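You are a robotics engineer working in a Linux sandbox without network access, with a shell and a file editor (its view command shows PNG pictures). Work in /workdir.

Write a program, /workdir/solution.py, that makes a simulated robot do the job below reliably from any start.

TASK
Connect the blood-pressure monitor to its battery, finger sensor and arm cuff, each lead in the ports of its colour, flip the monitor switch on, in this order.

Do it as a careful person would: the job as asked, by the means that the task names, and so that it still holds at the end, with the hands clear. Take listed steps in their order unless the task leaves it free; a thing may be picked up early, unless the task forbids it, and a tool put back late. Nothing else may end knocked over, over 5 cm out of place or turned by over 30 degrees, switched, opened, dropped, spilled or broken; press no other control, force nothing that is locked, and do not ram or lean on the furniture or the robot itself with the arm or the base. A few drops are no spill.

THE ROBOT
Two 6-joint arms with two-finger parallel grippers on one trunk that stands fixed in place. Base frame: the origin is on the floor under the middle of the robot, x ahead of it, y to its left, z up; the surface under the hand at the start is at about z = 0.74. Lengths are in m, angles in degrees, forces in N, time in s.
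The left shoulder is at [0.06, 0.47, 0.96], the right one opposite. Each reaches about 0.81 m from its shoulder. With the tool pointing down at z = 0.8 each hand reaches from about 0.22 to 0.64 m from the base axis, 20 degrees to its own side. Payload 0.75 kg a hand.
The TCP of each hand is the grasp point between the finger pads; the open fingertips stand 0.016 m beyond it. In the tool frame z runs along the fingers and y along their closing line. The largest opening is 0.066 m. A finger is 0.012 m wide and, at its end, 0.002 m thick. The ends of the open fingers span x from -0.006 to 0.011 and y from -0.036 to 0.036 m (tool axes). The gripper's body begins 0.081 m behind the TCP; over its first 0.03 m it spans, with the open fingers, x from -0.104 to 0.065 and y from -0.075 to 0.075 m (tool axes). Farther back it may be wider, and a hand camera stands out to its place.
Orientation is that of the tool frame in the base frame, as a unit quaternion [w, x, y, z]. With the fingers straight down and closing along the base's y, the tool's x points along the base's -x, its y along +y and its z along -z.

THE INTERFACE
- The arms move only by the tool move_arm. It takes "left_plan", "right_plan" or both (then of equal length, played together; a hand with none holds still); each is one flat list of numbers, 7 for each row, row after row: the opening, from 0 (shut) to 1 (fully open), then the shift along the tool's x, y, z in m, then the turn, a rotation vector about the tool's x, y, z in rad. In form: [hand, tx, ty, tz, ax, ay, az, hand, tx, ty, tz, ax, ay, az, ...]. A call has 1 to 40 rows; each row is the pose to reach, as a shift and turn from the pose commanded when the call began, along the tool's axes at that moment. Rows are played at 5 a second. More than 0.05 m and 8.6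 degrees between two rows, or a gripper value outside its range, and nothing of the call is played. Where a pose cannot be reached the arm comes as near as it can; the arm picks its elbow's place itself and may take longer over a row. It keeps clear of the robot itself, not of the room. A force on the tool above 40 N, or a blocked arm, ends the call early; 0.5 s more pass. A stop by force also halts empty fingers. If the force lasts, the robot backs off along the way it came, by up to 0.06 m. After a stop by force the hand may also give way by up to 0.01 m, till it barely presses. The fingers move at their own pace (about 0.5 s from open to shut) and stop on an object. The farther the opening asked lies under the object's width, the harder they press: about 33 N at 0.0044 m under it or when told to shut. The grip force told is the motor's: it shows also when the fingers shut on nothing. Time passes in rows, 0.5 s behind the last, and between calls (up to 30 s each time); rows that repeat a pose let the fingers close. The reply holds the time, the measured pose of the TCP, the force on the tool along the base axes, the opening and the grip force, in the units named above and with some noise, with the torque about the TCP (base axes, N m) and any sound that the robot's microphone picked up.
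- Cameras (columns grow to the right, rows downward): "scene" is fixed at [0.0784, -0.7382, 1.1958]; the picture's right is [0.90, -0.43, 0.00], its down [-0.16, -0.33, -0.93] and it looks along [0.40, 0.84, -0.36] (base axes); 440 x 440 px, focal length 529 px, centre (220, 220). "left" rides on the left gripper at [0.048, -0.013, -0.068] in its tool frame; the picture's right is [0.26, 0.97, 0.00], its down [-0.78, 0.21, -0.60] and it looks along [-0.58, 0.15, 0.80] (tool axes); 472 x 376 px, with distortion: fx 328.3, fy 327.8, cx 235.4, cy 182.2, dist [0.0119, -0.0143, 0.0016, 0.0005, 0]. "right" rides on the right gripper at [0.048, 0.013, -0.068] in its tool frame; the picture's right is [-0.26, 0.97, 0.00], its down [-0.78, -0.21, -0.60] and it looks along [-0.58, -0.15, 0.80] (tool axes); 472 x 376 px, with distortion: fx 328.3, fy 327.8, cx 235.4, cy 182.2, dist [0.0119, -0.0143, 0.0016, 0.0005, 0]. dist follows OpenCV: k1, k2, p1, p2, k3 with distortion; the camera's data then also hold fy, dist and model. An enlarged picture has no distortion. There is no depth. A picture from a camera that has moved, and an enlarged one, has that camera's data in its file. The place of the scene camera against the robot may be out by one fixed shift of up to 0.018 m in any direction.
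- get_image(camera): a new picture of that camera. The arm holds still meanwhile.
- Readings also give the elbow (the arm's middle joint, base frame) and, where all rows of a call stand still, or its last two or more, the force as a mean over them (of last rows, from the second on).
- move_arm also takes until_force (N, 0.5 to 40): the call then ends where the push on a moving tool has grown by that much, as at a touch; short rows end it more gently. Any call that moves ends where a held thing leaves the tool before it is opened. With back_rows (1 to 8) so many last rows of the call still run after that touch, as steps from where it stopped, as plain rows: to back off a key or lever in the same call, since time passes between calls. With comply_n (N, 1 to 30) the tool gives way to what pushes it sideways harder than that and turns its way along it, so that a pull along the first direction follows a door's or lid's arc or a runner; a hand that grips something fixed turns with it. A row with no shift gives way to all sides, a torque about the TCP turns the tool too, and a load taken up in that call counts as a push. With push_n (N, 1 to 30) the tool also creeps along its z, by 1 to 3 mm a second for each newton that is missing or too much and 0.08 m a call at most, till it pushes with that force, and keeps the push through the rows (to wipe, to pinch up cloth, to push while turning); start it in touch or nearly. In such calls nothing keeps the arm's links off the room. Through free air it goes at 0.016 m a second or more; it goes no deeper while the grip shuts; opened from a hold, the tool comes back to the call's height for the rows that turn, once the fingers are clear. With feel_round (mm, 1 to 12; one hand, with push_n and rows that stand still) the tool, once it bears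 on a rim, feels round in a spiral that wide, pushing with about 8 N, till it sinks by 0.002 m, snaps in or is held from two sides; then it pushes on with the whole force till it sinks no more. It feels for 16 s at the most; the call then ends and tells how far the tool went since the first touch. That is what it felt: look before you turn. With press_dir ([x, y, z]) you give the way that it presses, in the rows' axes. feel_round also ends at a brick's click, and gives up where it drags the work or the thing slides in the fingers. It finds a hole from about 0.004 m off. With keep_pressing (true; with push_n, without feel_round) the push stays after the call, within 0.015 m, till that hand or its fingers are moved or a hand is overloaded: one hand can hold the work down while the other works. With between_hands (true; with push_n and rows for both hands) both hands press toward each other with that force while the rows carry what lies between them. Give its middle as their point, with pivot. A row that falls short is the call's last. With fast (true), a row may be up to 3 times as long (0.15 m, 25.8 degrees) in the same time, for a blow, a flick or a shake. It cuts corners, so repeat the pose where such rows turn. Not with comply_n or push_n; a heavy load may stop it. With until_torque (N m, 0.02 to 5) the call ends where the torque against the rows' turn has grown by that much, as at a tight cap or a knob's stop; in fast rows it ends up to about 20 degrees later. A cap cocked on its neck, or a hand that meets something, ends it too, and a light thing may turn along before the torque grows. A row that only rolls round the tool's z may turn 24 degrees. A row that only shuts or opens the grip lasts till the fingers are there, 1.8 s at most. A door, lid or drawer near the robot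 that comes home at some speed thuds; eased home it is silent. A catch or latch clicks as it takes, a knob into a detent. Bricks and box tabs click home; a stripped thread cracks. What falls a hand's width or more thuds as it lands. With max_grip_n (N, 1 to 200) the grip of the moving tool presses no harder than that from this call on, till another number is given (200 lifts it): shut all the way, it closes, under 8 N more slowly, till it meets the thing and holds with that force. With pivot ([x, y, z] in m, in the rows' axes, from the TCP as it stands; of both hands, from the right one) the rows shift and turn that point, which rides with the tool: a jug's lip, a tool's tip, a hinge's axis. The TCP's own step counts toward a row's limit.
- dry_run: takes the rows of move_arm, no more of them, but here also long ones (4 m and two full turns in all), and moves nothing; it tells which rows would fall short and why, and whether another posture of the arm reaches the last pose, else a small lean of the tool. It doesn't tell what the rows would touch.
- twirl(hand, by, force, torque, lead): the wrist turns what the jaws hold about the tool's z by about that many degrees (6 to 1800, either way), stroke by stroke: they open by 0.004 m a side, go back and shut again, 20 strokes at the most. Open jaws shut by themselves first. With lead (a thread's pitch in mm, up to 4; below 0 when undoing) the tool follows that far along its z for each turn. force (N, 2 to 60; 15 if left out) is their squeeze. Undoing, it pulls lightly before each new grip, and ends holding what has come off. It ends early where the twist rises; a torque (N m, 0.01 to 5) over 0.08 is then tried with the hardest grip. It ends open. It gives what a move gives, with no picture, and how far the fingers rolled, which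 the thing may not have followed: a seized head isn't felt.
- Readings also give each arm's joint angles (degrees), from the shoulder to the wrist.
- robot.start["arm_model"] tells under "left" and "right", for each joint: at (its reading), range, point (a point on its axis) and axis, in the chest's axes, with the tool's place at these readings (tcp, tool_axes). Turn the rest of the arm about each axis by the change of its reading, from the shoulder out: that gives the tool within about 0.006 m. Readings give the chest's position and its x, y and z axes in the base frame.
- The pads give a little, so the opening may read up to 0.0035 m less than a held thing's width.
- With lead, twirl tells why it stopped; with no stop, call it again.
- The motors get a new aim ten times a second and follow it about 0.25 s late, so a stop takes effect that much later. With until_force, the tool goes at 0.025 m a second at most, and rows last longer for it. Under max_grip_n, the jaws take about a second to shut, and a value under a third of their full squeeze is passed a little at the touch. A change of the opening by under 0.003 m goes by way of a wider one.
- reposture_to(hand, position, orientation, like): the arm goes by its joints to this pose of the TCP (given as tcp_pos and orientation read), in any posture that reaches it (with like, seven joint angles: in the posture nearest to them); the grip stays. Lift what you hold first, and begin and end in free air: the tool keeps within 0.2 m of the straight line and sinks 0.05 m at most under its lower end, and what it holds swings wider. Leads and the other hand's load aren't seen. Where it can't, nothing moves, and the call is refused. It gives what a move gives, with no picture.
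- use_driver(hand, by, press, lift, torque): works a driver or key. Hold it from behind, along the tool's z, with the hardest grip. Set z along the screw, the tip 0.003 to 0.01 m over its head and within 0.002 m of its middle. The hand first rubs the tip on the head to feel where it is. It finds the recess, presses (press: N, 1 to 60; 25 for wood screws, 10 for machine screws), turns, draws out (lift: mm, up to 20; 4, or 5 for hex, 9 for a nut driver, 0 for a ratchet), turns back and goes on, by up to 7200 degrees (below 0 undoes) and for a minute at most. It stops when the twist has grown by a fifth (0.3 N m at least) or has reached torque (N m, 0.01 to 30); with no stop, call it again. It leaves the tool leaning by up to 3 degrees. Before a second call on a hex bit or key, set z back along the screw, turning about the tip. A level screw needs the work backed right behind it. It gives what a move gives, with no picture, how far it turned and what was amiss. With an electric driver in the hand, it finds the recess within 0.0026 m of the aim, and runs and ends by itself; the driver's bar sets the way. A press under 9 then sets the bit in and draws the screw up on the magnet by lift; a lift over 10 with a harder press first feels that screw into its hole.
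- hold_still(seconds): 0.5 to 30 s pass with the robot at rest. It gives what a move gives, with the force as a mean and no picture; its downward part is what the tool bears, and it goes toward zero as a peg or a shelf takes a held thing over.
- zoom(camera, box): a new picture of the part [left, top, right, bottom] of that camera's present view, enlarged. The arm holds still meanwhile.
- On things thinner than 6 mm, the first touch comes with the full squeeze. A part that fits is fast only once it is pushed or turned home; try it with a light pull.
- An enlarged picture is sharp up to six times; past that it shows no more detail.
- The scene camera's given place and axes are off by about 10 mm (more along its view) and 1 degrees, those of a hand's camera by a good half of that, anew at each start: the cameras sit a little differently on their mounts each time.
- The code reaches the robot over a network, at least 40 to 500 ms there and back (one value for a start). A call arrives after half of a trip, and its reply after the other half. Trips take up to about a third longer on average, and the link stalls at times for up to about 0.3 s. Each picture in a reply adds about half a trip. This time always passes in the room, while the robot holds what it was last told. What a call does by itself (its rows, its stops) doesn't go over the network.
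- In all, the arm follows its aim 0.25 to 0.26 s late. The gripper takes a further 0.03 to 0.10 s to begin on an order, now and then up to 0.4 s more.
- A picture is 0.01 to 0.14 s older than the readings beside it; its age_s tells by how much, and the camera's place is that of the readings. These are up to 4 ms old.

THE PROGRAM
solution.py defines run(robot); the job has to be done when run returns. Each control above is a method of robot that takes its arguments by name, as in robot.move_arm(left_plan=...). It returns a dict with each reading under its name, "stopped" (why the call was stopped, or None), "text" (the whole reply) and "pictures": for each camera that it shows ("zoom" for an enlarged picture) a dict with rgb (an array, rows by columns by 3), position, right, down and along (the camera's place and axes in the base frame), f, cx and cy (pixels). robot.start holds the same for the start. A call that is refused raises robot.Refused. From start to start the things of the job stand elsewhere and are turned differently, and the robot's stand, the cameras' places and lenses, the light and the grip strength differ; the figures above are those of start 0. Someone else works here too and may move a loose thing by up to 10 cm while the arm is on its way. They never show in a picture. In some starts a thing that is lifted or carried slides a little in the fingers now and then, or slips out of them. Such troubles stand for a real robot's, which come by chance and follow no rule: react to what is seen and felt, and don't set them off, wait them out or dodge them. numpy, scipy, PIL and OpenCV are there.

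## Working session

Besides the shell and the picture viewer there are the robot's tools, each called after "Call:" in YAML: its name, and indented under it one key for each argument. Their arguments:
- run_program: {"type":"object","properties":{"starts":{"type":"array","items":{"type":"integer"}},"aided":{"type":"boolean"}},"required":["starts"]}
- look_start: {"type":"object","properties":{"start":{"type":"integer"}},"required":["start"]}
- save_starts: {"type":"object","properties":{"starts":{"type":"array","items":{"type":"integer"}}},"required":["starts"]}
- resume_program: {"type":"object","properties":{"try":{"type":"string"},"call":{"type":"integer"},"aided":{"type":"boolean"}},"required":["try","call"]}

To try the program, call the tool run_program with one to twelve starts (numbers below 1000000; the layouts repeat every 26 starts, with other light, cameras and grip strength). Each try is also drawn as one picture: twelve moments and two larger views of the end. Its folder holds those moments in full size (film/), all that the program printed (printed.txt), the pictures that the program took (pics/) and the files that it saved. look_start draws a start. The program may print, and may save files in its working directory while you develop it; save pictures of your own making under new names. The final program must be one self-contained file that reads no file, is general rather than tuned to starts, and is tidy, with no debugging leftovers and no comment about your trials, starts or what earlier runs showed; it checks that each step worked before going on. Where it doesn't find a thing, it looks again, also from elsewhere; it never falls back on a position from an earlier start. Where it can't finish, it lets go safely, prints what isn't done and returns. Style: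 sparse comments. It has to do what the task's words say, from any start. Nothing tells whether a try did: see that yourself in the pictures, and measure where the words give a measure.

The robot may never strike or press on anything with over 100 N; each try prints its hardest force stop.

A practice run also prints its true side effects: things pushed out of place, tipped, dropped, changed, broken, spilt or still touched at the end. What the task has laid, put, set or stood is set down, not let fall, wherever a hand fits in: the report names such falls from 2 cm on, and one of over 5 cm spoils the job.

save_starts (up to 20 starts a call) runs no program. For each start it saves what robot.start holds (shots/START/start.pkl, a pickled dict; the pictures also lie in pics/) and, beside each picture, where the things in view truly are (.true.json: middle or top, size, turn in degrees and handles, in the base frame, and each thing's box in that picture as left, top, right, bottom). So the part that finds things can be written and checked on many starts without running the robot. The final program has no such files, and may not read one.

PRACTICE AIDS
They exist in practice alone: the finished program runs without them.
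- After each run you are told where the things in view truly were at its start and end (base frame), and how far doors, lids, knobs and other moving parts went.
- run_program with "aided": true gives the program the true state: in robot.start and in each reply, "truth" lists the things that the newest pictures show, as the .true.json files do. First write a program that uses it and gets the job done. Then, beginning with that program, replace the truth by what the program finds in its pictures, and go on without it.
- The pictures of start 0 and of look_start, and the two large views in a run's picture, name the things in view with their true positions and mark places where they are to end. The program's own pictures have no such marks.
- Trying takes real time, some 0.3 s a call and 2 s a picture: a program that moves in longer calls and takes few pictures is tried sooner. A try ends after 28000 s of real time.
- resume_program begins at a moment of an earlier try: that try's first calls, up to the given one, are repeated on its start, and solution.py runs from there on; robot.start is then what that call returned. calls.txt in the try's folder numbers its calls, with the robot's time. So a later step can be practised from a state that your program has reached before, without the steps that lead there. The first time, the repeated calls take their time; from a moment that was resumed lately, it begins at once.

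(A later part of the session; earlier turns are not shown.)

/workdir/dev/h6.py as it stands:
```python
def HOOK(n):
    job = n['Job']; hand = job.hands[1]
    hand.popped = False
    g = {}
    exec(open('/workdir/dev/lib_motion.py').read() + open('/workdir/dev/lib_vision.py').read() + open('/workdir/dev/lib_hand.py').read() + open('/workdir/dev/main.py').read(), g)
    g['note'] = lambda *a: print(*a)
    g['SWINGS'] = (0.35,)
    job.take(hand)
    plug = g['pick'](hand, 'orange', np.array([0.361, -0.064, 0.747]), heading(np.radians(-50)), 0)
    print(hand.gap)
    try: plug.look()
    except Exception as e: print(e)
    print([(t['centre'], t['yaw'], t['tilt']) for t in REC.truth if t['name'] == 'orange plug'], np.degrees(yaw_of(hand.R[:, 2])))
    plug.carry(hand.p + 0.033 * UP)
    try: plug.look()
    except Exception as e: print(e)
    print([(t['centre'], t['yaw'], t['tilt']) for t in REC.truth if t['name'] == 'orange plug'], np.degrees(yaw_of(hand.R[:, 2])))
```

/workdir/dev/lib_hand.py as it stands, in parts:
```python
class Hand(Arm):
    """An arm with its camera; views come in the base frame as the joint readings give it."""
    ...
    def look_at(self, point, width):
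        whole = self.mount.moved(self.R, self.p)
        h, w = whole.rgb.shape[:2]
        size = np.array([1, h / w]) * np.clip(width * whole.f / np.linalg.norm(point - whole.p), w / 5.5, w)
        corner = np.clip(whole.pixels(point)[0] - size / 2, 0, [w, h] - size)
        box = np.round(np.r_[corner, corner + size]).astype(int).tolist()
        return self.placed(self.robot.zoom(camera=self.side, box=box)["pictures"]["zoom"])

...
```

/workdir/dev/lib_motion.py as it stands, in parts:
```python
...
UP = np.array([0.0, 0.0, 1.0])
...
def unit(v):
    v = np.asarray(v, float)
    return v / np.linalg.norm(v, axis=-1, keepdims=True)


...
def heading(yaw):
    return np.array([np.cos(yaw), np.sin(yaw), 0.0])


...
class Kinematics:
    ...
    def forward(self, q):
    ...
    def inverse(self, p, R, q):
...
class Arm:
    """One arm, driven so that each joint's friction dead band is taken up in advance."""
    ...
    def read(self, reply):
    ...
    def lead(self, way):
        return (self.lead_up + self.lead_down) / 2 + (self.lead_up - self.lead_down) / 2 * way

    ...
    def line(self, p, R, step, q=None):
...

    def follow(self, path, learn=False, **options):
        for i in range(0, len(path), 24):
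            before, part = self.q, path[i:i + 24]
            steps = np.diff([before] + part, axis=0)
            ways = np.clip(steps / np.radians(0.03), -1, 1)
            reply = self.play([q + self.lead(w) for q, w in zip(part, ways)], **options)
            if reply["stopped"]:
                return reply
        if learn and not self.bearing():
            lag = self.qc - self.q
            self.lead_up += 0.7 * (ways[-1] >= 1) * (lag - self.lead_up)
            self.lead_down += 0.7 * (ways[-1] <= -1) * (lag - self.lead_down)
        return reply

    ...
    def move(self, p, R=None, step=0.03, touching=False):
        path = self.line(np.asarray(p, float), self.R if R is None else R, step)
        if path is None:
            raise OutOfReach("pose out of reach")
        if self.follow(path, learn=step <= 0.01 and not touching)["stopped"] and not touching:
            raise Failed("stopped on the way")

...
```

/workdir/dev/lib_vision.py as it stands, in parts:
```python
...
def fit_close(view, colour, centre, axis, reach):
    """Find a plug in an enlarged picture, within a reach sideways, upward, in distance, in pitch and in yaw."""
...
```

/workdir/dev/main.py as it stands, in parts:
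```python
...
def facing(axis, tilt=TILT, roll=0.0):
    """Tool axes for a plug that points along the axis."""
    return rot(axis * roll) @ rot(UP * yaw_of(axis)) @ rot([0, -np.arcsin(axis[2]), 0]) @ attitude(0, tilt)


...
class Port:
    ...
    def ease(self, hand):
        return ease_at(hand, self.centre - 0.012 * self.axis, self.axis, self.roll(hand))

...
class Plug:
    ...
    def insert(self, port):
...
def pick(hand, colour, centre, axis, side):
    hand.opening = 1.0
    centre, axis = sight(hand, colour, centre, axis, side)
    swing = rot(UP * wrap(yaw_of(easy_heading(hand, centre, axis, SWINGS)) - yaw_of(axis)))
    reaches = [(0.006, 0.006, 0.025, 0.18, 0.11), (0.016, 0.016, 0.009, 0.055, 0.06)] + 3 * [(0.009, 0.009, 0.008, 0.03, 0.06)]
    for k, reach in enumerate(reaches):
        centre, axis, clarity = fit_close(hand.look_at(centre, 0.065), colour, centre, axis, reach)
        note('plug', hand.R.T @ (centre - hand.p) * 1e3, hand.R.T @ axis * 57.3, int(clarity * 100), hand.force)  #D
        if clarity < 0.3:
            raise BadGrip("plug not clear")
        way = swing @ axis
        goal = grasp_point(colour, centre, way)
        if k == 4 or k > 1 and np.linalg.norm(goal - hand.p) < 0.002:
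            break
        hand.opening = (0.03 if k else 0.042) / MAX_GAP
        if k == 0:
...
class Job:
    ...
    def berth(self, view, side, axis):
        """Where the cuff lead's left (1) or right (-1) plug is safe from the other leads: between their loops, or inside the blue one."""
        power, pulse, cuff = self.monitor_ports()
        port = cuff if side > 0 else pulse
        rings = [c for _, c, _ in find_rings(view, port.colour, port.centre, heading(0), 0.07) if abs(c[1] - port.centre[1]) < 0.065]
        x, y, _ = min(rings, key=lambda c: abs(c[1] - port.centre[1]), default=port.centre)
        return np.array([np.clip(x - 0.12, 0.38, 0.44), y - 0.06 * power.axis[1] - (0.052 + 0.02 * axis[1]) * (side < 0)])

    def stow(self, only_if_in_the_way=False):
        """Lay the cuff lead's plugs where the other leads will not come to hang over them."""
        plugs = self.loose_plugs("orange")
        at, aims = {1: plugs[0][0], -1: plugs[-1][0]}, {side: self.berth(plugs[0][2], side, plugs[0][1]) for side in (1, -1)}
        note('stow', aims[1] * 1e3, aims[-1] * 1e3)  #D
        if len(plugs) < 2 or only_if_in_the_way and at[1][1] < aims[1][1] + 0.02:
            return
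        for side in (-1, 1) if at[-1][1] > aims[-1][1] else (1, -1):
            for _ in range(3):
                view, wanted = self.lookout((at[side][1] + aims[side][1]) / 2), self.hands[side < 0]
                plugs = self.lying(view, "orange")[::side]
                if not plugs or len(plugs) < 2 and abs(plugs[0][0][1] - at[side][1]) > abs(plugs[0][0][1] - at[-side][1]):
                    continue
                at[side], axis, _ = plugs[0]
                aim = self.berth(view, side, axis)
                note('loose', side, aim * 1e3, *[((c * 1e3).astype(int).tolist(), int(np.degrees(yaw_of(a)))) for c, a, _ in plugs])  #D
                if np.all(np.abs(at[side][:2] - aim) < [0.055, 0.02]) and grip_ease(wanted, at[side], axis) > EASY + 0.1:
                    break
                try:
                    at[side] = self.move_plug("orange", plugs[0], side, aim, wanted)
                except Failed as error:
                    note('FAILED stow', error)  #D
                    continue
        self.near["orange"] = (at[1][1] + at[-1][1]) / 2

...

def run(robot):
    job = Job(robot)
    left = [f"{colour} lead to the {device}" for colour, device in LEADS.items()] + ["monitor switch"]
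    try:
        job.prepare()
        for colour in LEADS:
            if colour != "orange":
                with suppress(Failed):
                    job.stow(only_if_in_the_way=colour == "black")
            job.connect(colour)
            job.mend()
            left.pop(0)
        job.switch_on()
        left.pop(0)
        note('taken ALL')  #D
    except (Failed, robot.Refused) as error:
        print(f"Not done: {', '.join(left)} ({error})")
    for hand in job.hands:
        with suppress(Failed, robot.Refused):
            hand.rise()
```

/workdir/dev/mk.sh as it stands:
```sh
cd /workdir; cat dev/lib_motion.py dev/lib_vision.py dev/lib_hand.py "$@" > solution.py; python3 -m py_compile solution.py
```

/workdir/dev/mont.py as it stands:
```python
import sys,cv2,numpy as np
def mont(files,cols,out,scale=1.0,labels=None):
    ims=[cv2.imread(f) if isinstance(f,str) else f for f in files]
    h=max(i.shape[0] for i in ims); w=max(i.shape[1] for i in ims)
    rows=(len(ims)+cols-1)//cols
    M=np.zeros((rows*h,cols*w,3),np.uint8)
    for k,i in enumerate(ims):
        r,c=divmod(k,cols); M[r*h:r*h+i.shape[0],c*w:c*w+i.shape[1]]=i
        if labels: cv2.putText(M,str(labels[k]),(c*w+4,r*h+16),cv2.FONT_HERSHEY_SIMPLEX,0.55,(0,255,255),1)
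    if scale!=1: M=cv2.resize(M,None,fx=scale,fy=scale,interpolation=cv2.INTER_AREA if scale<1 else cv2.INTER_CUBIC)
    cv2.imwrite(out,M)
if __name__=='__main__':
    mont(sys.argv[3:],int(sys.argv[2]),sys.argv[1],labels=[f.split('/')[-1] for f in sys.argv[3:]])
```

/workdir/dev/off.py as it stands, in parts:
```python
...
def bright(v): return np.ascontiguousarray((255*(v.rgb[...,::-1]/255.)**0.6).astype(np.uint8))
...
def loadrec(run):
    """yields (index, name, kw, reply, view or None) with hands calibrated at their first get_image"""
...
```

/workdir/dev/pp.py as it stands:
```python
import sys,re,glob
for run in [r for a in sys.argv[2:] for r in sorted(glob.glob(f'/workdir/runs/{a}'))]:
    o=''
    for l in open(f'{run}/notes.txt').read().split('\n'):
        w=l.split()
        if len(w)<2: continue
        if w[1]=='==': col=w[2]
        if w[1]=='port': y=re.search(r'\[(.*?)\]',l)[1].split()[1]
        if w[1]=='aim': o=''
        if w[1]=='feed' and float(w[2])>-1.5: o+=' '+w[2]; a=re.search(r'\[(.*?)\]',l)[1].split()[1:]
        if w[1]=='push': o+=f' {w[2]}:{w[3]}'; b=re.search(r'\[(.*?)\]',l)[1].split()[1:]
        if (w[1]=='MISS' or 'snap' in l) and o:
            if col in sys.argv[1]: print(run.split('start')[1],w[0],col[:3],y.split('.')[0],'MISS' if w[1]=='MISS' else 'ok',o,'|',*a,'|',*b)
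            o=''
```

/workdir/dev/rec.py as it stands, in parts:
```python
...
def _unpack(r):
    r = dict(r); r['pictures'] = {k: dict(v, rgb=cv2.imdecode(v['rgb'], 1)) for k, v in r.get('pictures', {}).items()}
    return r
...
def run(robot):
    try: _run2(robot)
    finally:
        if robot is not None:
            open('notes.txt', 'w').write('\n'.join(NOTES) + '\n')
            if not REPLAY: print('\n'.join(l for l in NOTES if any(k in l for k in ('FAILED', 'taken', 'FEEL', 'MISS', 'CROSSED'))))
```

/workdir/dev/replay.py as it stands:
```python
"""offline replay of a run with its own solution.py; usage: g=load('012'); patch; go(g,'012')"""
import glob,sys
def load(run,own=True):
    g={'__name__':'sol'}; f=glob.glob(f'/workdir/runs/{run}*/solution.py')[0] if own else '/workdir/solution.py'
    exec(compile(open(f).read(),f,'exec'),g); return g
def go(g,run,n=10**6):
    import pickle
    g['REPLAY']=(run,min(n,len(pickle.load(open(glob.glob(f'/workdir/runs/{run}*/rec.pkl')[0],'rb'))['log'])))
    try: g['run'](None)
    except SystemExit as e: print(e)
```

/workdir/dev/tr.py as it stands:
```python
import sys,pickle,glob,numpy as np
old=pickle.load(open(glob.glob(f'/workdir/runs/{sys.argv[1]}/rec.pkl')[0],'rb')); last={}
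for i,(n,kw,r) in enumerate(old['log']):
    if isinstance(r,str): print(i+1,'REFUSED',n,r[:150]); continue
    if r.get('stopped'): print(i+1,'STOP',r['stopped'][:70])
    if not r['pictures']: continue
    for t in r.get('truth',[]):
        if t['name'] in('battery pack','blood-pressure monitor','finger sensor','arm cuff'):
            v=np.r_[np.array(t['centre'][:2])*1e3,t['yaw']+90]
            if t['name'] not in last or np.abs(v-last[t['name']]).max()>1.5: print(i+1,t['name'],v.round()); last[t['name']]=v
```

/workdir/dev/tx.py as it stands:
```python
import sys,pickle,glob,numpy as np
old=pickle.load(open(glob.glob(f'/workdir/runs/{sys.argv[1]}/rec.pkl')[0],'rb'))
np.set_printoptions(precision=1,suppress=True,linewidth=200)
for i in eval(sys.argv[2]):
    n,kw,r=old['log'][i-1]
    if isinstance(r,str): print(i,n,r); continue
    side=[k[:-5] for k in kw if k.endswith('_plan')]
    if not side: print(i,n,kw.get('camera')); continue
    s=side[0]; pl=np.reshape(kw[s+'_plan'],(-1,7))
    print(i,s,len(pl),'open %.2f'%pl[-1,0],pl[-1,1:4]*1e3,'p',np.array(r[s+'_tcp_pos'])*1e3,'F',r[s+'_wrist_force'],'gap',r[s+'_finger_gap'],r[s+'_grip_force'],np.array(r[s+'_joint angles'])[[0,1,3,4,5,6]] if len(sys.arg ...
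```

View /workdir/dev/m2.png

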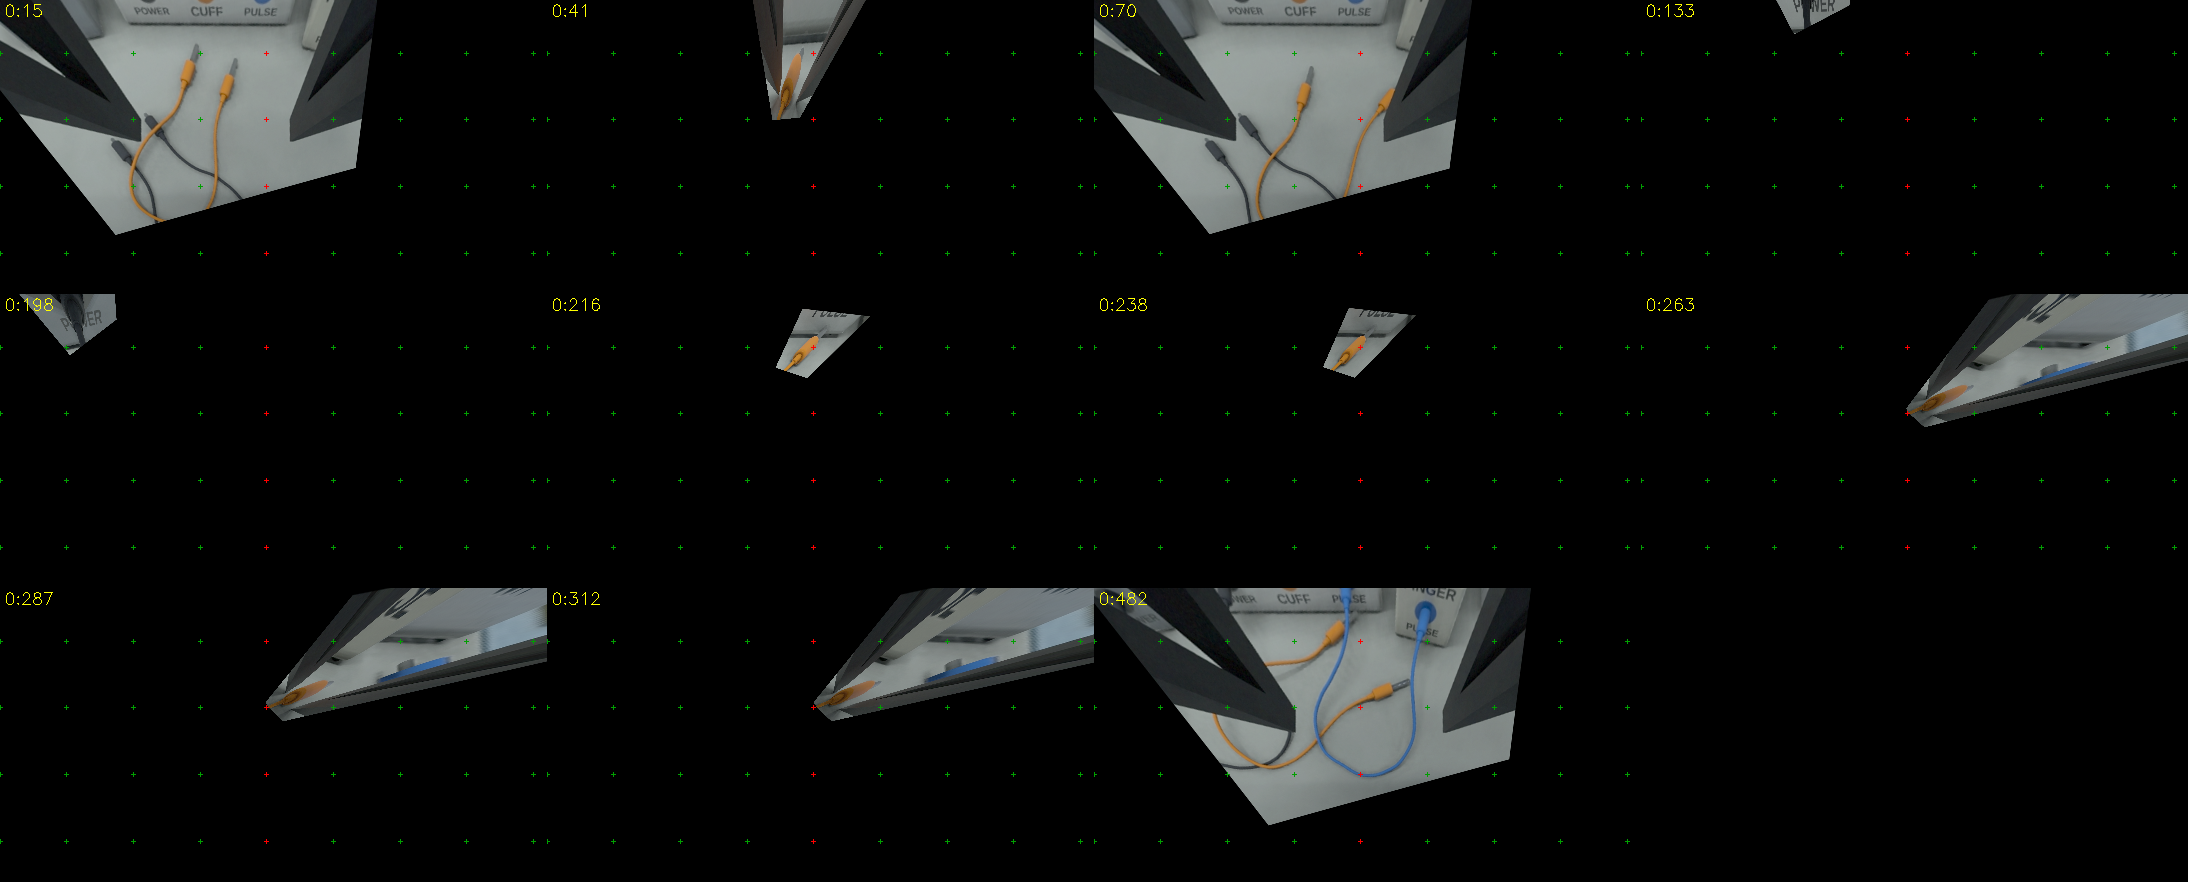

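```bash
cd /workdir/dev; cat > g3.py <<'E'
from replay import *
import numpy as np, traceback, sys
run=sys.argv[1]; g=load(run); Arm=g['Arm']; old=Arm.move
def move(s,p,R=None,*a,**k):
    try: return old(s,p,R,*a,**k)
    except g['OutOfReach']:
        R=s.R if R is None else R; q,miss=s.kin.inverse(np.array(p),R,s.q)
        print(len(g['REC'].log),s.side,[f.name for f in traceback.extract_stack()[-3:-1]],'from',s.p*1e3,round(np.degrees(g['yaw_of'](s.R[:,2]))),np.degrees(s.q),'to',np.array(p)*1e3,round(np.degrees(g['yaw_of'](R[:,2]))),np.degrees(q),round(miss,4),'ease %.2f'%s.ease(np.array(p),R)); raise
Arm.move=move
go(g,run,int(sys.argv[2]))
print(np.degrees(g['last'](g['Hand'])[0].kin.limits.T) if g['last'](g['Hand']) else '')
E
python3 g3.py 030_start0 262; python3 - <<'E'
import pickle; s=pickle.load(open('/workdir/shots/0/start.pkl','rb')); print(s['arm_model']['left']['range'])
E
grep -B12 -A1 "slid in" ../runs/030_start0/notes.txt ../runs/030_start12/notes.txt | grep "lying\|held\|FAILED" | cut -c9-130; python3 tr.py 030_start4 | tail -3; grep -B8 "MISS" ../runs/030_start2/notes.txt ../runs/030_start0/notes.txt | cut -c9-130
```

```text
213 left ['move_plug', 'pick'] from [440.9  67.4 808.1] -44 [ 47.4  33.9 105.1  30.9  -4.4 -28.8] to [486.5  25.1 800.7] -52 [ 44.6  43.2  87.6  47.8   6.6 -52.6] 0.0 ease 1.53
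224 left ['move_plug', 'pick'] from [440.5  66.3 807.4] -45 [ 47.4  34.  104.9  29.9  -4.  -27.9] to [486.7  25.3 800.6] -52 [ 44.6  43.2  87.6  47.8   6.6 -52.6] 0.0 ease 1.53
235 left ['move_plug', 'pick'] from [440.4  64.8 808.5] -44 [ 47.6  34.  104.7  33.3  -4.1 -31.1] to [486.6  25.1 800.9] -52 [ 44.6  43.2  87.6  47.8   6.7 -52.6] 0.0 ease 1.53
254 left ['move_plug', 'carry'] from [414.9 -34.7 773.2] -68 [  51.1   47.5   84.1 -119.6  -13.4  107.5] to [447.9 -32.  782. ] -27 [  55.3   47.6   83.7 -175.    -2.3  175. ] 0.1049 ease 1.32

[[-175.0, 175.0], [-104.0, 70.0], [0.0, 0.0], [2.0, 178.0], [-175.0, 175.0], [-105.0, 126.0], [-175.0, 175.0]]
030_start0/notes.txt-333 lying [ 5.5  0.  11.5] 44.7 0
030_start0/notes.txt-336 held [  3.5   0.  -16. ] 34.0 50 0.0 11.7
030_start0/notes.txt:342 FAILED blue plug slid in the fingers
030_start12/notes.txt- 31 lying [ 5.6  0.  11.5] 44.7 0
030_start12/notes.txt- 34 held [  3.8   0.2 -13.4] 32.5 41 0.0 12.5
030_start12/notes.txt: 40 FAILED black plug slid in the fingers
3 blood-pressure monitor [577.  68.  -1.]
3 finger sensor [ 594. -114.    1.]
402 STOP stopped in row 2 (left hand): the force on the tool passed its limit a
030_start2/notes.txt-487 plug [-1.4  5.7 67.8] [-43.6 -12.2  35.1] 65 [ -5.2 -16.7   3.7]
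030_start2/notes.txt-490 plug [12.6 -7.2 35.3] [-44.4  -1.2  36.2] 65 [-5.3 -9.9  6. ]
030_start2/notes.txt-494 plug [ 5.5  1.4 10.2] [-40.9   0.2  40.1] 65 [ 7.6 26.  -6.3]
030_start2/notes.txt-494 lying [ 5.5  0.  10.2] 44.4 0
030_start2/notes.txt-499 held [  2.3  -0.  -10.3] 43.1 46 0.0 13.9
030_start2/notes.txt-501 held [  2.1  -0.  -10.3] 43.2 50 0.0 13.9
030_start2/notes.txt-504 held [  2.    0.  -10.4] 40.4 47 0.0 13.8
030_start2/notes.txt-504 track [-3.3  6.6 -1.3] 0.37 [0. 0. 0.]
030_start2/notes.txt:504 MISS orange

030_start0/notes.txt-152 plug [ 5.4  1.6 11.5] [-40.9  -0.2  40.2] 63 [-5.2 11.   6.3]
030_start0/notes.txt-152 lying [ 5.4  0.  11.5] 44.5 0
030_start0/notes.txt-155 held [  4.8   0.2 -10.9] 44.1 52 0.0 12.6
030_start0/notes.txt-157 held [  5.5   0.2 -11. ] 43.7 42 0.0 12.6
030_start0/notes.txt-157 track [-0.7  0.4 -1.6] 0.49 [0. 0. 0.]
030_start0/notes.txt-159 held [  5.3   0.2 -11.3] 40.7 41 0.0 12.6
030_start0/notes.txt-159 track [-0.3  0.2  0.2] 0.48 [0. 0. 0.]
030_start0/notes.txt-159 aim -33.9 [ 0.2 -0.7 -1. ]
030_start0/notes.txt:159 MISS black
```

```bash
cd /workdir/dev; awk '$1>=378 && $1<=408' ../runs/030_start4/notes.txt | cut -c1-130 | grep -v "held\|track"; python3 tx.py 030_start4 "range(398,406)" | cut -c1-150; echo; awk '$1>=425 && $1<=445' ../runs/030_start12/notes.txt | cut -c1-130; python3 pp.py orange "030_*" | cut -c1-230 | awk '$4<-100'; grep -c SLID ../runs/030_*/notes.txt
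```

```text
378   feed -5.7 [0.  0.7 0.5] 0.1 [-7.2  8.6  5.4]
379   feed -5.0 [-0.   0.5 -1.2] 0.5 [-9.5 11.5  5.2]
381   feed -3.3 [0.  0.5 0.3] 0.0 [-9.7 13.2  6. ]
382   feed -2.4 [ 0.  -1.8  0.8] 0.0 [-9.7 14.5  4.8]
384   feed -0.9 [ 0.  -0.4  0.5] 0.0 [-7.   8.4  4.8]
385   feed -0.4 [-0.  -0.8 -0.4] 0.3 [-10.9  14.6   5.3]
386   feed 0.4 [-0.  -0.1 -0.2] 0.2 [-5.1  5.9  4.3]
387   feed 0.6 [ 0.  -0.2  0. ] 0.8 [-9.  12.9  6.3]
388   feed 1.9 [0.  0.2 0.1] 0.2 [-10.5  13.4   4.9]
389   feed 2.8 [0. 0. 0.] 0.0 [-9.7 14.4  3.7]
390   feed 3.3 [-0.  -0.  -0.2] 0.3 [-10.6  15.3   5.1]
391   feed 4.6 [-0.   0.1 -0.2] 0.0 [-9.8 13.8  5.8]
392   push 2 8.5 [-0.  -0.2 -0.4] [-12.8  14.7   6.5] 
393   push 5 12.4 [-0.   0.1 -0.1] [-14.8  13.    7.8] 
394   push 5 17.2 [-0.  -0.  -0.2] [-17.5  16.2   7.1] 
395   push 5 18.7 [-0.  -0.5 -0.8] [-22.2  19.8  11. ] 
396   push 6 18.9 [-0.  -0.6 -1.2] [-26.1  22.7  11.8] 
397   push 8 19.1 [-0.  -0.7 -1.2] [-24.2  19.2  11.2] 
398   push 11 19.5 [-0.  -0.8 -1. ] [-26.2  16.9  11.4] 
399   push 13 19.8 [-0.  -0.8 -1. ] [-28.8  15.9  11.6] 
400   push 15 22.8 [-0.  -0.5 -1.1] [-28.9  18.    8.6] 
401   push 15 27.1 [-0.  -0.5 -0.9] [-26.7  17.4   9.1] 
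402   push 15 29.6 [-0.  -0.2 -0.7] [-1.5 -0.3  1.9] heard: snap
405 == orange
398 left 2 open 0.00 [-3.4  1.9  1.2] p [488.2  73.4 790.3] F [-26.2, 16.9, 11.4] gap 0.0134 33.1   
399 left 2 open 0.00 [-3.3  1.8  1.2] p [488.5  73.4 790.2] F [-28.8, 15.9, 11.6] gap 0.0134 33.0   
400 left 2 open 0.00 [-3.4  1.9  1.2] p [491.5  73.7 790.2] F [-28.9, 18.0, 8.6] gap 0.0134 32.7   
401 left 2 open 0.00 [-3.8 -0.   3.4] p [495.8  73.8 790.3] F [-26.7, 17.4, 9.1] gap 0.0134 33.1   
402 left 2 open 0.00 [-3.2 -0.   2.9] p [498.4  73.9 790.6] F [-1.5, -0.3, 1.9] gap 0.0134 33.7  stopped in row 2 (le ['heard: snap']
403 left 2 open 0.00 [0. 0. 0.] p [498.4  73.9 790.6] F [-1.8, -0.7, 1.2] gap 0.0134 32.7   
404 left 3 open 0.42 [0. 0. 0.] p [498.5  73.8 790.8] F [-4.5, 5.7, 1.7] gap 0.0276 0.1   
405 left 5 open 0.42 [-13.9   2.2 -56.7] p [472.   76.4 830. ] F [12.4, -14.5, -9.3] gap 0.0276 0.0   

429 port [ 511.3 -278.7  788.4] [57.2 -3.9  1. ] 1.0
431 plugs ([433, -65, 748], 5)
432 plug [-7.7 -9.2 91. ] [-40.6  -1.   40.4] 67 [ -4.8 -13.6   4.8]
435 plug [13.  -2.4 32.4] [-40.7  -0.3  40.3] 63 [ -5.8 -11.3   7.1]
438 plug [-0.6 -9.2 14.3] [-40.8  -5.1  39.9] 18 [ -8.6 -13.6   8.2]
438 FAILED orange plug not clear
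438 == orange
443 loose orange -0.05 ([446, -59, 747], -9)
443 cover 0.0
10 463 ora -260 ok  -0.8 0.9 1.5 1.8 2.2 3.1 3.5 4.7 2:7.0 5:9.8 5:14.3 5:17.6 5:18.6 6:18.8 9:19.1 11:21.3 11:24.0 11:27.4 11:29.6 | 0.3 -0. | 0.8 -1.
12 505 ora -278 ok  -0.6 0.7 1.1 1.1 1.9 2.4 3.0 3.6 5.0 2:7.6 5:9.9 5:14.1 5:17.1 5:18.4 6:18.9 8:20.3 9:22.2 9:24.4 9:26.9 9:29.1 | -0.2 0.1 | 0.5 -0.4
2 544 ora -258 ok  -0.8 -0.3 0.9 1.9 2.4 2.4 2.4 3.7 4.1 2:6.4 5:9.2 5:13.0 5:16.5 5:18.3 5:18.8 7:19.7 9:21.8 9:24.1 9:26.7 9:29.3 | 0.3 -0. | -0.9 -0.8
4 478 ora -289 ok  -1.4 0.1 0.3 0.6 2.1 3.1 3.3 3.8 5.1 2:6.6 5:8.6 5:10.8 5:12.8 5:15.1 5:16.2 6:16.7 8:16.9 11:17.7 12:19.7 12:23.2 12:27.2 | 0. -0. | -0.3 -0.3
6 460 ora -266 ok  -1.1 0.5 0.7 1.9 2.2 3.6 3.9 4.4 2:6.7 5:8.6 5:11.5 5:14.9 5:17.0 5:17.7 7:18.0 9:18.9 11:21.0 11:24.0 11:27.0 | 0. -0.1 | -0.3 -0.7
../runs/030_start0/notes.txt:0
../runs/030_start10/notes.txt:0
../runs/030_start12/notes.txt:0
../runs/030_start2/notes.txt:0
../runs/030_start4/notes.txt:0
../runs/030_start6/notes.txt:0
```

```bash
cd /workdir/dev; python3 - <<'E'
def edit(f,pairs):
    s=open(f).read()
    for a,b in pairs:
        assert s.count(a)==1,(s.count(a),a)
        s=s.replace(a,b)
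    open(f,'w').write(s)
edit('lib_motion.py',[('''    def follow(self''','''    def detour(self, p, R, step):
        """A stretched arm cannot swing its wrist through straight, so it draws back to do that."""
        inward = unit((self.kin.points[0] - p) * [1, 1, 0])
        for back in (0.05, 0.08, 0.11):
            shift, path = back * inward + 0.025 * UP, [self.q]
            for pose in ((self.p + shift, self.R), (p + shift, R), (p, R)):
                part = path and self.line(*pose, step, path[-1])
                path = part and path + part
            if path:
                return path[1:]
        return None

    def follow(self'''),
('''        path = self.line(np.asarray(p, float), self.R if R is None else R, step)
        if path is None:''','''        p, R = np.asarray(p, float), self.R if R is None else R
        path = self.line(p, R, step)
        if path is None and step >= 0.008:
            path = self.detour(p, R, step)
            note('DETOUR', path is not None)  #D
        if path is None:''')])
edit('main.py',[('''        centre, axis, clarity = fit_close(hand.look_at(centre, 0.065), colour, centre, axis, reach)
''','''        view = hand.look_at(centre, 0.065)
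        fit = fit_close(view, colour, centre, axis, reach)
        if fit[2] < 0.45:
            fit = max(fit, fit_close(view, colour, centre, axis, (0.02, 0.02, 0.012, 0.11, 0.21)), key=lambda f: f[2])
        centre, axis, clarity = fit
'''),
('''    def stow(self, only_if_in_the_way=False):
        """Lay the cuff lead's plugs where the other leads will not come to hang over them."""''',
'''    def stow(self, early):
        """Lay the cuff lead's plugs where the other leads will not hang over them; early on, only if they bar the battery lead."""'''),
('''only_if_in_the_way and at''','''early and at'''),
('''                aim = self.berth(view, side, axis)
''','''                aim = self.berth(view, side, axis) - [0.04 * early, 0]
'''),
('''job.stow(only_if_in_the_way=colour == "black")''','''job.stow(early=colour == "black")''')])
edit('rec.py',[("'MISS', 'CROSSED'","'MISS', 'CROSSED', 'SLID', 'DETOUR'")])
E
cat > g4.py <<'E'
from off import *
def note(*a): pass
exec(open('main.py').read().replace('def run(','def _r('))
class R: pass
rb=R(); rb.start=_unpack(pickle.load(open('/workdir/runs/030_start0/rec.pkl','rb'))['start']); h=Hand(rb,'left')
for q,p,y in (([47.4,33.9,105.1,30.9,-4.4,-28.8],[.4865,.0251,.8007],-52),([51.1,47.5,84.1,-119.6,-13.4,107.5],[.4479,-.032,.782],-27)):
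    h.q=np.radians(q); h.p,h.R,_=h.kin.forward(h.q); P=h.detour(np.array(p),facing(heading(np.radians(y))),0.015)
    print(np.degrees(P)[:,3:5].round().T)
E
python3 g4.py; python3 - <<'E'
import sys; sys.path.insert(0,'/workdir/dev')
import os; os.chdir('/workdir/dev')
from off import *
Z={i:v for i,n,kw,r,v in loadrec('030_start12') if v}; v=Z[438]; p,R,_=v.hand
c,a,q=fit_close(v,'orange',p+R@np.array([4.5,0,11.5])*1e-3,R@unit([-40.7,-.3,40.3]),(0.02,0.02,0.012,0.11,0.21)); print(R.T@(c-p)*1e3,R.T@a*57.3,q)
mont([bright(Z[i]) for i in (431,435,438)],3,'m.png',0.6)
E
```

```text
[-2.41 -7.75 17.54] [-39.87 -15.34  38.18] 0.5711032141853425Traceback (most recent call last):
  File "/workdir/dev/g4.py", line 5, in <module>
    rb=R(); rb.start=_unpack(pickle.load(open('/workdir/runs/030_start0/rec.pkl','rb'))['start']); h=Hand(rb,'left')
                     ^^^^^^^
NameError: name '_unpack' is not defined
```

View /workdir/dev/m.png

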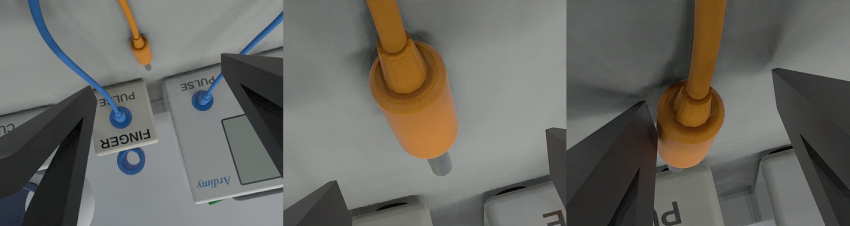

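```bash
cd /workdir/dev; sed -i 's/^from off import \*/from off import *\nfrom off import _unpack/' g4.py; python3 g4.py; cd ..; sh dev/mk.sh dev/main.py dev/rec.py
```

```text
[[  27.   24.   22.   21.    8.  -12.  -42.  -73.  -94. -103. -112. -122. -130.]
 [  -5.   -6.   -6.   -7.   -5.   -4.   -4.   -4.   -5.   -6.   -6.   -6.   -7.]]
[[-113. -105.  -98.  -91.  -85.  -79.  -71.  -60.  -43.  -14.   22.   48.   64.   74.   81.   86.   91.   95.   98.  101.  104.  108.  111.  115.  119.]
 [ -13.  -12.  -12.  -12.  -12.  -12.  -10.   -7.   -6.   -4.   -5.   -6.   -8.  -10.  -13.  -15.  -18.  -20.  -23.  -23.  -23.  -24.  -24.  -25.  -25.]]
```

Call:
run_program:
  starts: [0,13,15,16,18,19]
  aided: true

```text
start 0: the program ran to its end; ended at 832 s after 604 calls; force stops 0; side effects: none; picture: runs/031_start0/film.png
truly, at the start (base frame, m): orange lead middle [0.326, 0.118, 0.748]; orange plug middle [0.47, 0.099, 0.747], turned -110.0 degrees; orange plug middle [0.449, 0.042, 0.747], turned -110.0 degrees; black lead middle [0.262, 0.1, 0.743]; black plug middle [0.348, 0.201, 0.747], turned -54.0 degrees; black plug middle [0.384, 0.152, 0.747], turned -54.0 degrees; blue lead middle [0.319, -0.26, 0.743]; blue plug middle [0.448, -0.22, 0.746], turned -85.0 degrees; blue plug middle [0.453, -0.28, 0.746], turned -85.0 degrees; monitor switch middle [0.57, -0.014, 0.915], turned to -10.0 degrees (shut -10.0, open 10.0); finger sensor middle [0.555, -0.122, 0.798], turned -105.0 degrees; blood-pressure monitor middle [0.6, 0.07, 0.843], turned -90.0 degrees; arm cuff middle [0.593, -0.279, 0.854], turned -91.0 degrees; battery pack middle [0.571, 0.289, 0.808], turned -79.0 degrees
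truly, at the end (base frame, m): orange lead middle [0.412, -0.099, 0.769]; orange plug middle [0.531, 0.07, 0.785], turned -90.0 degrees; orange plug middle [0.523, -0.278, 0.785], turned -91.0 degrees; black lead middle [0.38, 0.194, 0.759]; black plug middle [0.521, 0.145, 0.785], turned -90.0 degrees; blue lead middle [0.372, -0.035, 0.763]; blue plug middle [0.522, -0.005, 0.785], turned -90.0 degrees; blue plug middle [0.479, -0.102, 0.785], turned -105.0 degrees; monitor switch middle [0.57, -0.016, 0.915], turned to 10.0 degrees (shut -10.0, open 10.0); arm cuff middle [0.593, -0.279, 0.854], turned -91.0 degrees; finger sensor middle [0.555, -0.122, 0.798], turned -105.0 degrees; float dome middle [0.425, 0.46, 0.757], turned 90.0 degrees; battery pack middle [0.571, 0.289, 0.808], turned -79.0 degrees; control knob middle [0.335, 0.515, 0.749], turned 90.0 degrees; blood-pressure monitor middle [0.6, 0.07, 0.843], turned -90.0 degrees; water float middle [0.425, 0.53, 0.752], turned -90.0 degrees
truly, parts that move: monitor switch turns from -10 (shut) to 10 (open) degrees: -10 at the start, -10 to 10 on the way, 10 at the end
217 DETOUR True
312 FAILED blue plug slid in the fingers
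603 taken ALL

start 13: the program ran to its end; ended at 1144 s after 801 calls; force stops 0; side effects: none; picture: runs/031_start13/film.png
truly, at the start (base frame, m): orange lead middle [0.335, 0.116, 0.745]; orange plug middle [0.462, 0.048, 0.747], turned -125.0 degrees; orange plug middle [0.428, 0.013, 0.747], turned -128.0 degrees; black lead middle [0.352, 0.202, 0.743]; black plug middle [0.474, 0.254, 0.747], turned -81.0 degrees; black plug middle [0.484, 0.195, 0.747], turned -82.0 degrees; blue lead middle [0.33, -0.277, 0.743]; blue plug middle [0.428, -0.186, 0.746], turned -60.0 degrees; blue plug middle [0.458, -0.237, 0.746], turned -60.0 degrees; monitor switch middle [0.57, -0.014, 0.915], turned to -10.0 degrees (shut -10.0, open 10.0); arm cuff middle [0.58, -0.272, 0.854], turned -99.0 degrees; blood-pressure monitor middle [0.6, 0.07, 0.843], turned -90.0 degrees; finger sensor middle [0.597, -0.114, 0.798], turned -95.0 degrees; battery pack middle [0.583, 0.293, 0.808], turned -86.0 degrees; float dome middle [0.425, 0.46, 0.757], turned 90.0 degrees
truly, at the end (base frame, m): orange lead middle [0.331, 0.069, 0.743]; orange plug middle [0.464, 0.052, 0.748], turned -123.0 degrees; orange plug middle [0.436, -0.063, 0.747], turned -130.0 degrees; black lead middle [0.414, 0.198, 0.763]; black plug middle [0.52, 0.145, 0.785], turned -90.0 degrees; black plug middle [0.502, 0.287, 0.784], turned -86.0 degrees; blue lead middle [0.318, -0.139, 0.743]; blue plug middle [0.438, -0.187, 0.746], turned -122.0 degrees; blue plug middle [0.427, -0.216, 0.747], turned -119.0 degrees; monitor switch middle [0.57, -0.014, 0.915], turned to -10.0 degrees (shut -10.0, open 10.0); arm cuff middle [0.58, -0.272, 0.854], turned -99.0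 degrees; float dome middle [0.425, 0.46, 0.757], turned 90.0 degrees; battery pack middle [0.583, 0.293, 0.808], turned -86.0 degrees; control knob middle [0.335, 0.515, 0.749], turned 90.0 degrees; finger sensor middle [0.597, -0.114, 0.798], turned -95.0 degrees; blood-pressure monitor middle [0.6, 0.07, 0.843], turned -90.0 degrees
truly, parts that move: monitor switch turns from -10 (shut) to 10 (open) degrees: -10 at the start, -10 to -10 on the way, -10 at the end
Not done: blue lead to the finger sensor, orange lead to the arm cuff, monitor switch (the blue lead would not go in)
 94 FAILED black plug not seen
113 FAILED black plug not seen
132 FAILED black plug not seen
261 MISS blue
270 FAILED blue port lost from sight
310 MISS blue
319 FAILED blue plug slid in the fingers
351 MISS blue
360 FAILED blue port lost from sight
400 MISS blue
409 FAILED blue port lost from sight
449 MISS blue
458 FAILED blue port lost from sight
498 MISS blue
507 FAILED blue port lost from sight
546 MISS blue
555 FAILED blue port lost from sight
595 MISS blue
604 FAILED blue port lost from sight
644 MISS blue
653 FAILED blue port lost from sight
693 MISS blue
702 FAILED blue port lost from sight
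741 MISS blue
750 FAILED blue port lost from sight
789 MISS blue
798 FAILED blue port lost from sight

start 15: the program ran to its end; ended at 677 s after 485 calls; force stops 0; side effects: none; picture: runs/031_start15/film.png
truly, at the start (base frame, m): orange lead middle [0.279, -0.052, 0.745]; orange plug middle [0.394, 0.03, 0.747], turned -67.0 degrees; orange plug middle [0.419, -0.023, 0.747], turned -68.0 degrees; black lead middle [0.283, 0.166, 0.743]; black plug middle [0.396, 0.235, 0.747], turned -72.0 degrees; black plug middle [0.415, 0.178, 0.747], turned -72.0 degrees; blue lead middle [0.321, -0.145, 0.743]; blue plug middle [0.443, -0.203, 0.746], turned -129.0 degrees; blue plug middle [0.405, -0.25, 0.746], turned -129.0 degrees; monitor switch middle [0.57, -0.014, 0.915], turned to -10.0 degrees (shut -10.0, open 10.0); blood-pressure monitor middle [0.6, 0.07, 0.843], turned -90.0 degrees; battery pack middle [0.6, 0.28, 0.808], turned -90.0 degrees; arm cuff middle [0.586, -0.297, 0.854], turned -97.0 degrees; float dome middle [0.425, 0.46, 0.757], turned 90.0 degrees; finger sensor middle [0.585, -0.124, 0.798], turned -93.0 degrees
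truly, at the end (base frame, m): orange lead middle [0.413, -0.101, 0.762]; orange plug middle [0.531, 0.07, 0.785], turned -90.0 degrees; orange plug middle [0.517, -0.288, 0.785], turned -98.0 degrees; black lead middle [0.393, 0.207, 0.759]; black plug middle [0.521, 0.279, 0.784], turned -89.0 degrees; black plug middle [0.521, 0.145, 0.785], turned -90.0 degrees; blue lead middle [0.386, -0.062, 0.761]; blue plug middle [0.523, -0.005, 0.785], turned -90.0 degrees; blue plug middle [0.508, -0.119, 0.785], turned -94.0 degrees; monitor switch middle [0.57, -0.016, 0.915], turned to 10.0 degrees (shut -10.0, open 10.0); arm cuff middle [0.586, -0.297, 0.854], turned -97.0 degrees; float dome middle [0.425, 0.46, 0.757], turned 90.0 degrees; finger sensor middle [0.585, -0.124, 0.798], turned -93.0 degrees; battery pack middle [0.6, 0.28, 0.808], turned -90.0 degrees; control knob middle [0.335, 0.515, 0.749], turned 90.0 degrees; blood-pressure monitor middle [0.6, 0.07, 0.843], turned -90.0 degrees
truly, parts that move: monitor switch turns from -10 (shut) to 10 (open) degrees: -10 at the start, -10 to 10 on the way, 10 at the end
484 taken ALL

start 16: the program ran to its end; ended at 516 s after 487 calls; force stops 0; side effects: none; picture: runs/031_start16/film.png
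truly, at the start (base frame, m): orange lead middle [0.301, -0.05, 0.743]; orange plug middle [0.442, -0.032, 0.747], turned -95.0 degrees; orange plug middle [0.437, -0.092, 0.747], turned -95.0 degrees; black lead middle [0.271, 0.168, 0.743]; black plug middle [0.374, 0.251, 0.747], turned -64.0 degrees; black plug middle [0.4, 0.198, 0.747], turned -64.0 degrees; blue lead middle [0.283, -0.19, 0.743]; blue plug middle [0.415, -0.162, 0.746], turned -91.0 degrees; blue plug middle [0.414, -0.222, 0.746], turned -91.0 degrees; monitor switch middle [0.57, -0.014, 0.915], turned to -10.0 degrees (shut -10.0, open 10.0); blood-pressure monitor middle [0.6, 0.07, 0.843], turned -90.0 degrees; battery pack middle [0.573, 0.271, 0.808], turned -91.0 degrees; finger sensor middle [0.567, -0.116, 0.798], turned -100.0 degrees; arm cuff middle [0.586, -0.27, 0.854], turned -97.0 degrees
truly, at the end (base frame, m): orange lead middle [0.405, -0.088, 0.765]; orange plug middle [0.531, 0.07, 0.785], turned -90.0 degrees; orange plug middle [0.518, -0.262, 0.785], turned -97.0 degrees; black lead middle [0.379, 0.207, 0.759]; black plug middle [0.493, 0.272, 0.785], turned -90.0 degrees; black plug middle [0.521, 0.145, 0.785], turned -90.0 degrees; blue lead middle [0.378, -0.041, 0.76]; blue plug middle [0.523, -0.005, 0.785], turned -90.0 degrees; blue plug middle [0.49, -0.103, 0.785], turned -100.0 degrees; monitor switch middle [0.57, -0.016, 0.915], turned to 10.0 degrees (shut -10.0, open 10.0); arm cuff middle [0.586, -0.27, 0.854], turned -97.0 degrees; battery pack middle [0.573, 0.271, 0.808], turned -91.0 degrees; finger sensor middle [0.567, -0.116, 0.798], turned -100.0 degrees; blood-pressure monitor middle [0.6, 0.07, 0.843], turned -90.0 degrees; filter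 cover middle [0.52, 0.48, 0.752], turned 90.0 degrees
truly, parts that move: monitor switch turns from -10 (shut) to 10 (open) degrees: -10 at the start, -10 to 10 on the way, 10 at the end
486 taken ALL

start 18: the program ran to its end; ended at 496 s after 479 calls; force stops 0; side effects: none; picture: runs/031_start18/film.png
truly, at the start (base frame, m): orange lead middle [0.304, 0.089, 0.743]; orange plug middle [0.439, 0.045, 0.747], turned -120.0 degrees; orange plug middle [0.409, -0.007, 0.747], turned -120.0 degrees; black lead middle [0.277, 0.27, 0.743]; black plug middle [0.408, 0.251, 0.747], turned -111.0 degrees; black plug middle [0.386, 0.195, 0.747], turned -111.0 degrees; blue lead middle [0.277, -0.253, 0.743]; blue plug middle [0.369, -0.154, 0.746], turned -56.0 degrees; blue plug middle [0.402, -0.203, 0.746], turned -56.0 degrees; monitor switch middle [0.57, -0.014, 0.915], turned to -10.0 degrees (shut -10.0, open 10.0); finger sensor middle [0.585, -0.128, 0.798], turned -90.0 degrees; arm cuff middle [0.581, -0.284, 0.854], turned -94.0 degrees; blood-pressure monitor middle [0.6, 0.07, 0.843], turned -90.0 degrees; battery pack middle [0.565, 0.291, 0.808], turned -84.0 degrees
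truly, at the end (base frame, m): orange lead middle [0.409, -0.099, 0.763]; orange plug middle [0.531, 0.07, 0.785], turned -90.0 degrees; orange plug middle [0.513, -0.28, 0.785], turned -94.0 degrees; black lead middle [0.375, 0.204, 0.76]; black plug middle [0.484, 0.281, 0.785], turned -82.0 degrees; black plug middle [0.52, 0.145, 0.785], turned -90.0 degrees; blue lead middle [0.385, -0.066, 0.76]; blue plug middle [0.523, -0.005, 0.785], turned -90.0 degrees; blue plug middle [0.507, -0.128, 0.785], turned -90.0 degrees; monitor switch middle [0.57, -0.016, 0.915], turned to 10.0 degrees (shut -10.0, open 10.0); arm cuff middle [0.581, -0.284, 0.854], turned -94.0 degrees; battery pack middle [0.565, 0.291, 0.808], turned -84.0 degrees; finger sensor middle [0.585, -0.128, 0.798], turned -90.0 degrees; blood-pressure monitor middle [0.6, 0.07, 0.843], turned -90.0 degrees
truly, parts that move: monitor switch turns from -10 (shut) to 10 (open) degrees: -10 at the start, -10 to 10 on the way, 10 at the end
478 taken ALL

start 19: the program ran to its end; ended at 631 s after 550 calls; force stops 0; side effects: none; picture: runs/031_start19/film.png
truly, at the start (base frame, m): orange lead middle [0.281, 0.083, 0.743]; orange plug middle [0.422, 0.064, 0.747], turned -110.0 degrees; orange plug middle [0.402, 0.008, 0.747], turned -110.0 degrees; black lead middle [0.297, 0.225, 0.743]; black plug middle [0.428, 0.21, 0.747], turned -109.0 degrees; black plug middle [0.408, 0.154, 0.747], turned -109.0 degrees; blue lead middle [0.271, -0.245, 0.743]; blue plug middle [0.372, -0.155, 0.746], turned -61.0 degrees; blue plug middle [0.401, -0.208, 0.746], turned -61.0 degrees; monitor switch middle [0.552, -0.01, 0.915], turned to -10.0 degrees (shut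 -10.0, open 10.0); arm cuff middle [0.566, -0.282, 0.854], turned -98.0 degrees; blood-pressure monitor middle [0.578, 0.076, 0.843], turned -88.0 degrees; finger sensor middle [0.572, -0.114, 0.798], turned -81.0 degrees; battery pack middle [0.581, 0.296, 0.808], turned -85.0 degrees; float dome middle [0.425, 0.46, 0.757], turned 90.0 degrees
truly, at the end (base frame, m): orange lead middle [0.325, 0.073, 0.752]; orange plug middle [0.509, 0.073, 0.785], turned -87.0 degrees; orange plug middle [0.405, 0.009, 0.748], turned -102.0 degrees; black lead middle [0.371, 0.208, 0.759]; black plug middle [0.501, 0.289, 0.785], turned -84.0 degrees; black plug middle [0.495, 0.147, 0.784], turned -88.0 degrees; blue lead middle [0.371, -0.065, 0.76]; blue plug middle [0.504, -0.002, 0.785], turned -88.0 degrees; blue plug middle [0.496, -0.125, 0.785], turned -82.0 degrees; monitor switch middle [0.552, -0.01, 0.915], turned to -10.0 degrees (shut -10.0, open 10.0); arm cuff middle [0.566, -0.282, 0.854], turned -98.0 degrees; battery pack middle [0.581, 0.296, 0.808], turned -85.0 degrees; control knob middle [0.335, 0.515, 0.749], turned 90.0 degrees; blood-pressure monitor middle [0.578, 0.076, 0.843], turned -88.0 degrees; finger sensor middle [0.573, -0.114, 0.798], turned -82.0 degrees; filter cover middle [0.52, 0.48, 0.752], turned 90.0 degrees
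truly, parts that move: monitor switch turns from -10 (shut) to 10 (open) degrees: -10 at the start, -10 to -10 on the way, -10 at the end
Not done: orange lead to the arm cuff, monitor switch (the orange lead would not go in)
332 FAILED orange plug not clear in the fingers
421 FAILED orange plug not found
431 DETOUR False
431 FAILED orange pose out of reach
448 FAILED orange plug not found
464 FAILED orange plug not found
479 FAILED orange plug not found
495 FAILED orange plug not found
503 DETOUR False
503 FAILED orange pose out of reach
520 FAILED orange plug not found
536 FAILED orange plug not found
548 DETOUR False
548 FAILED orange pose out of reach
```

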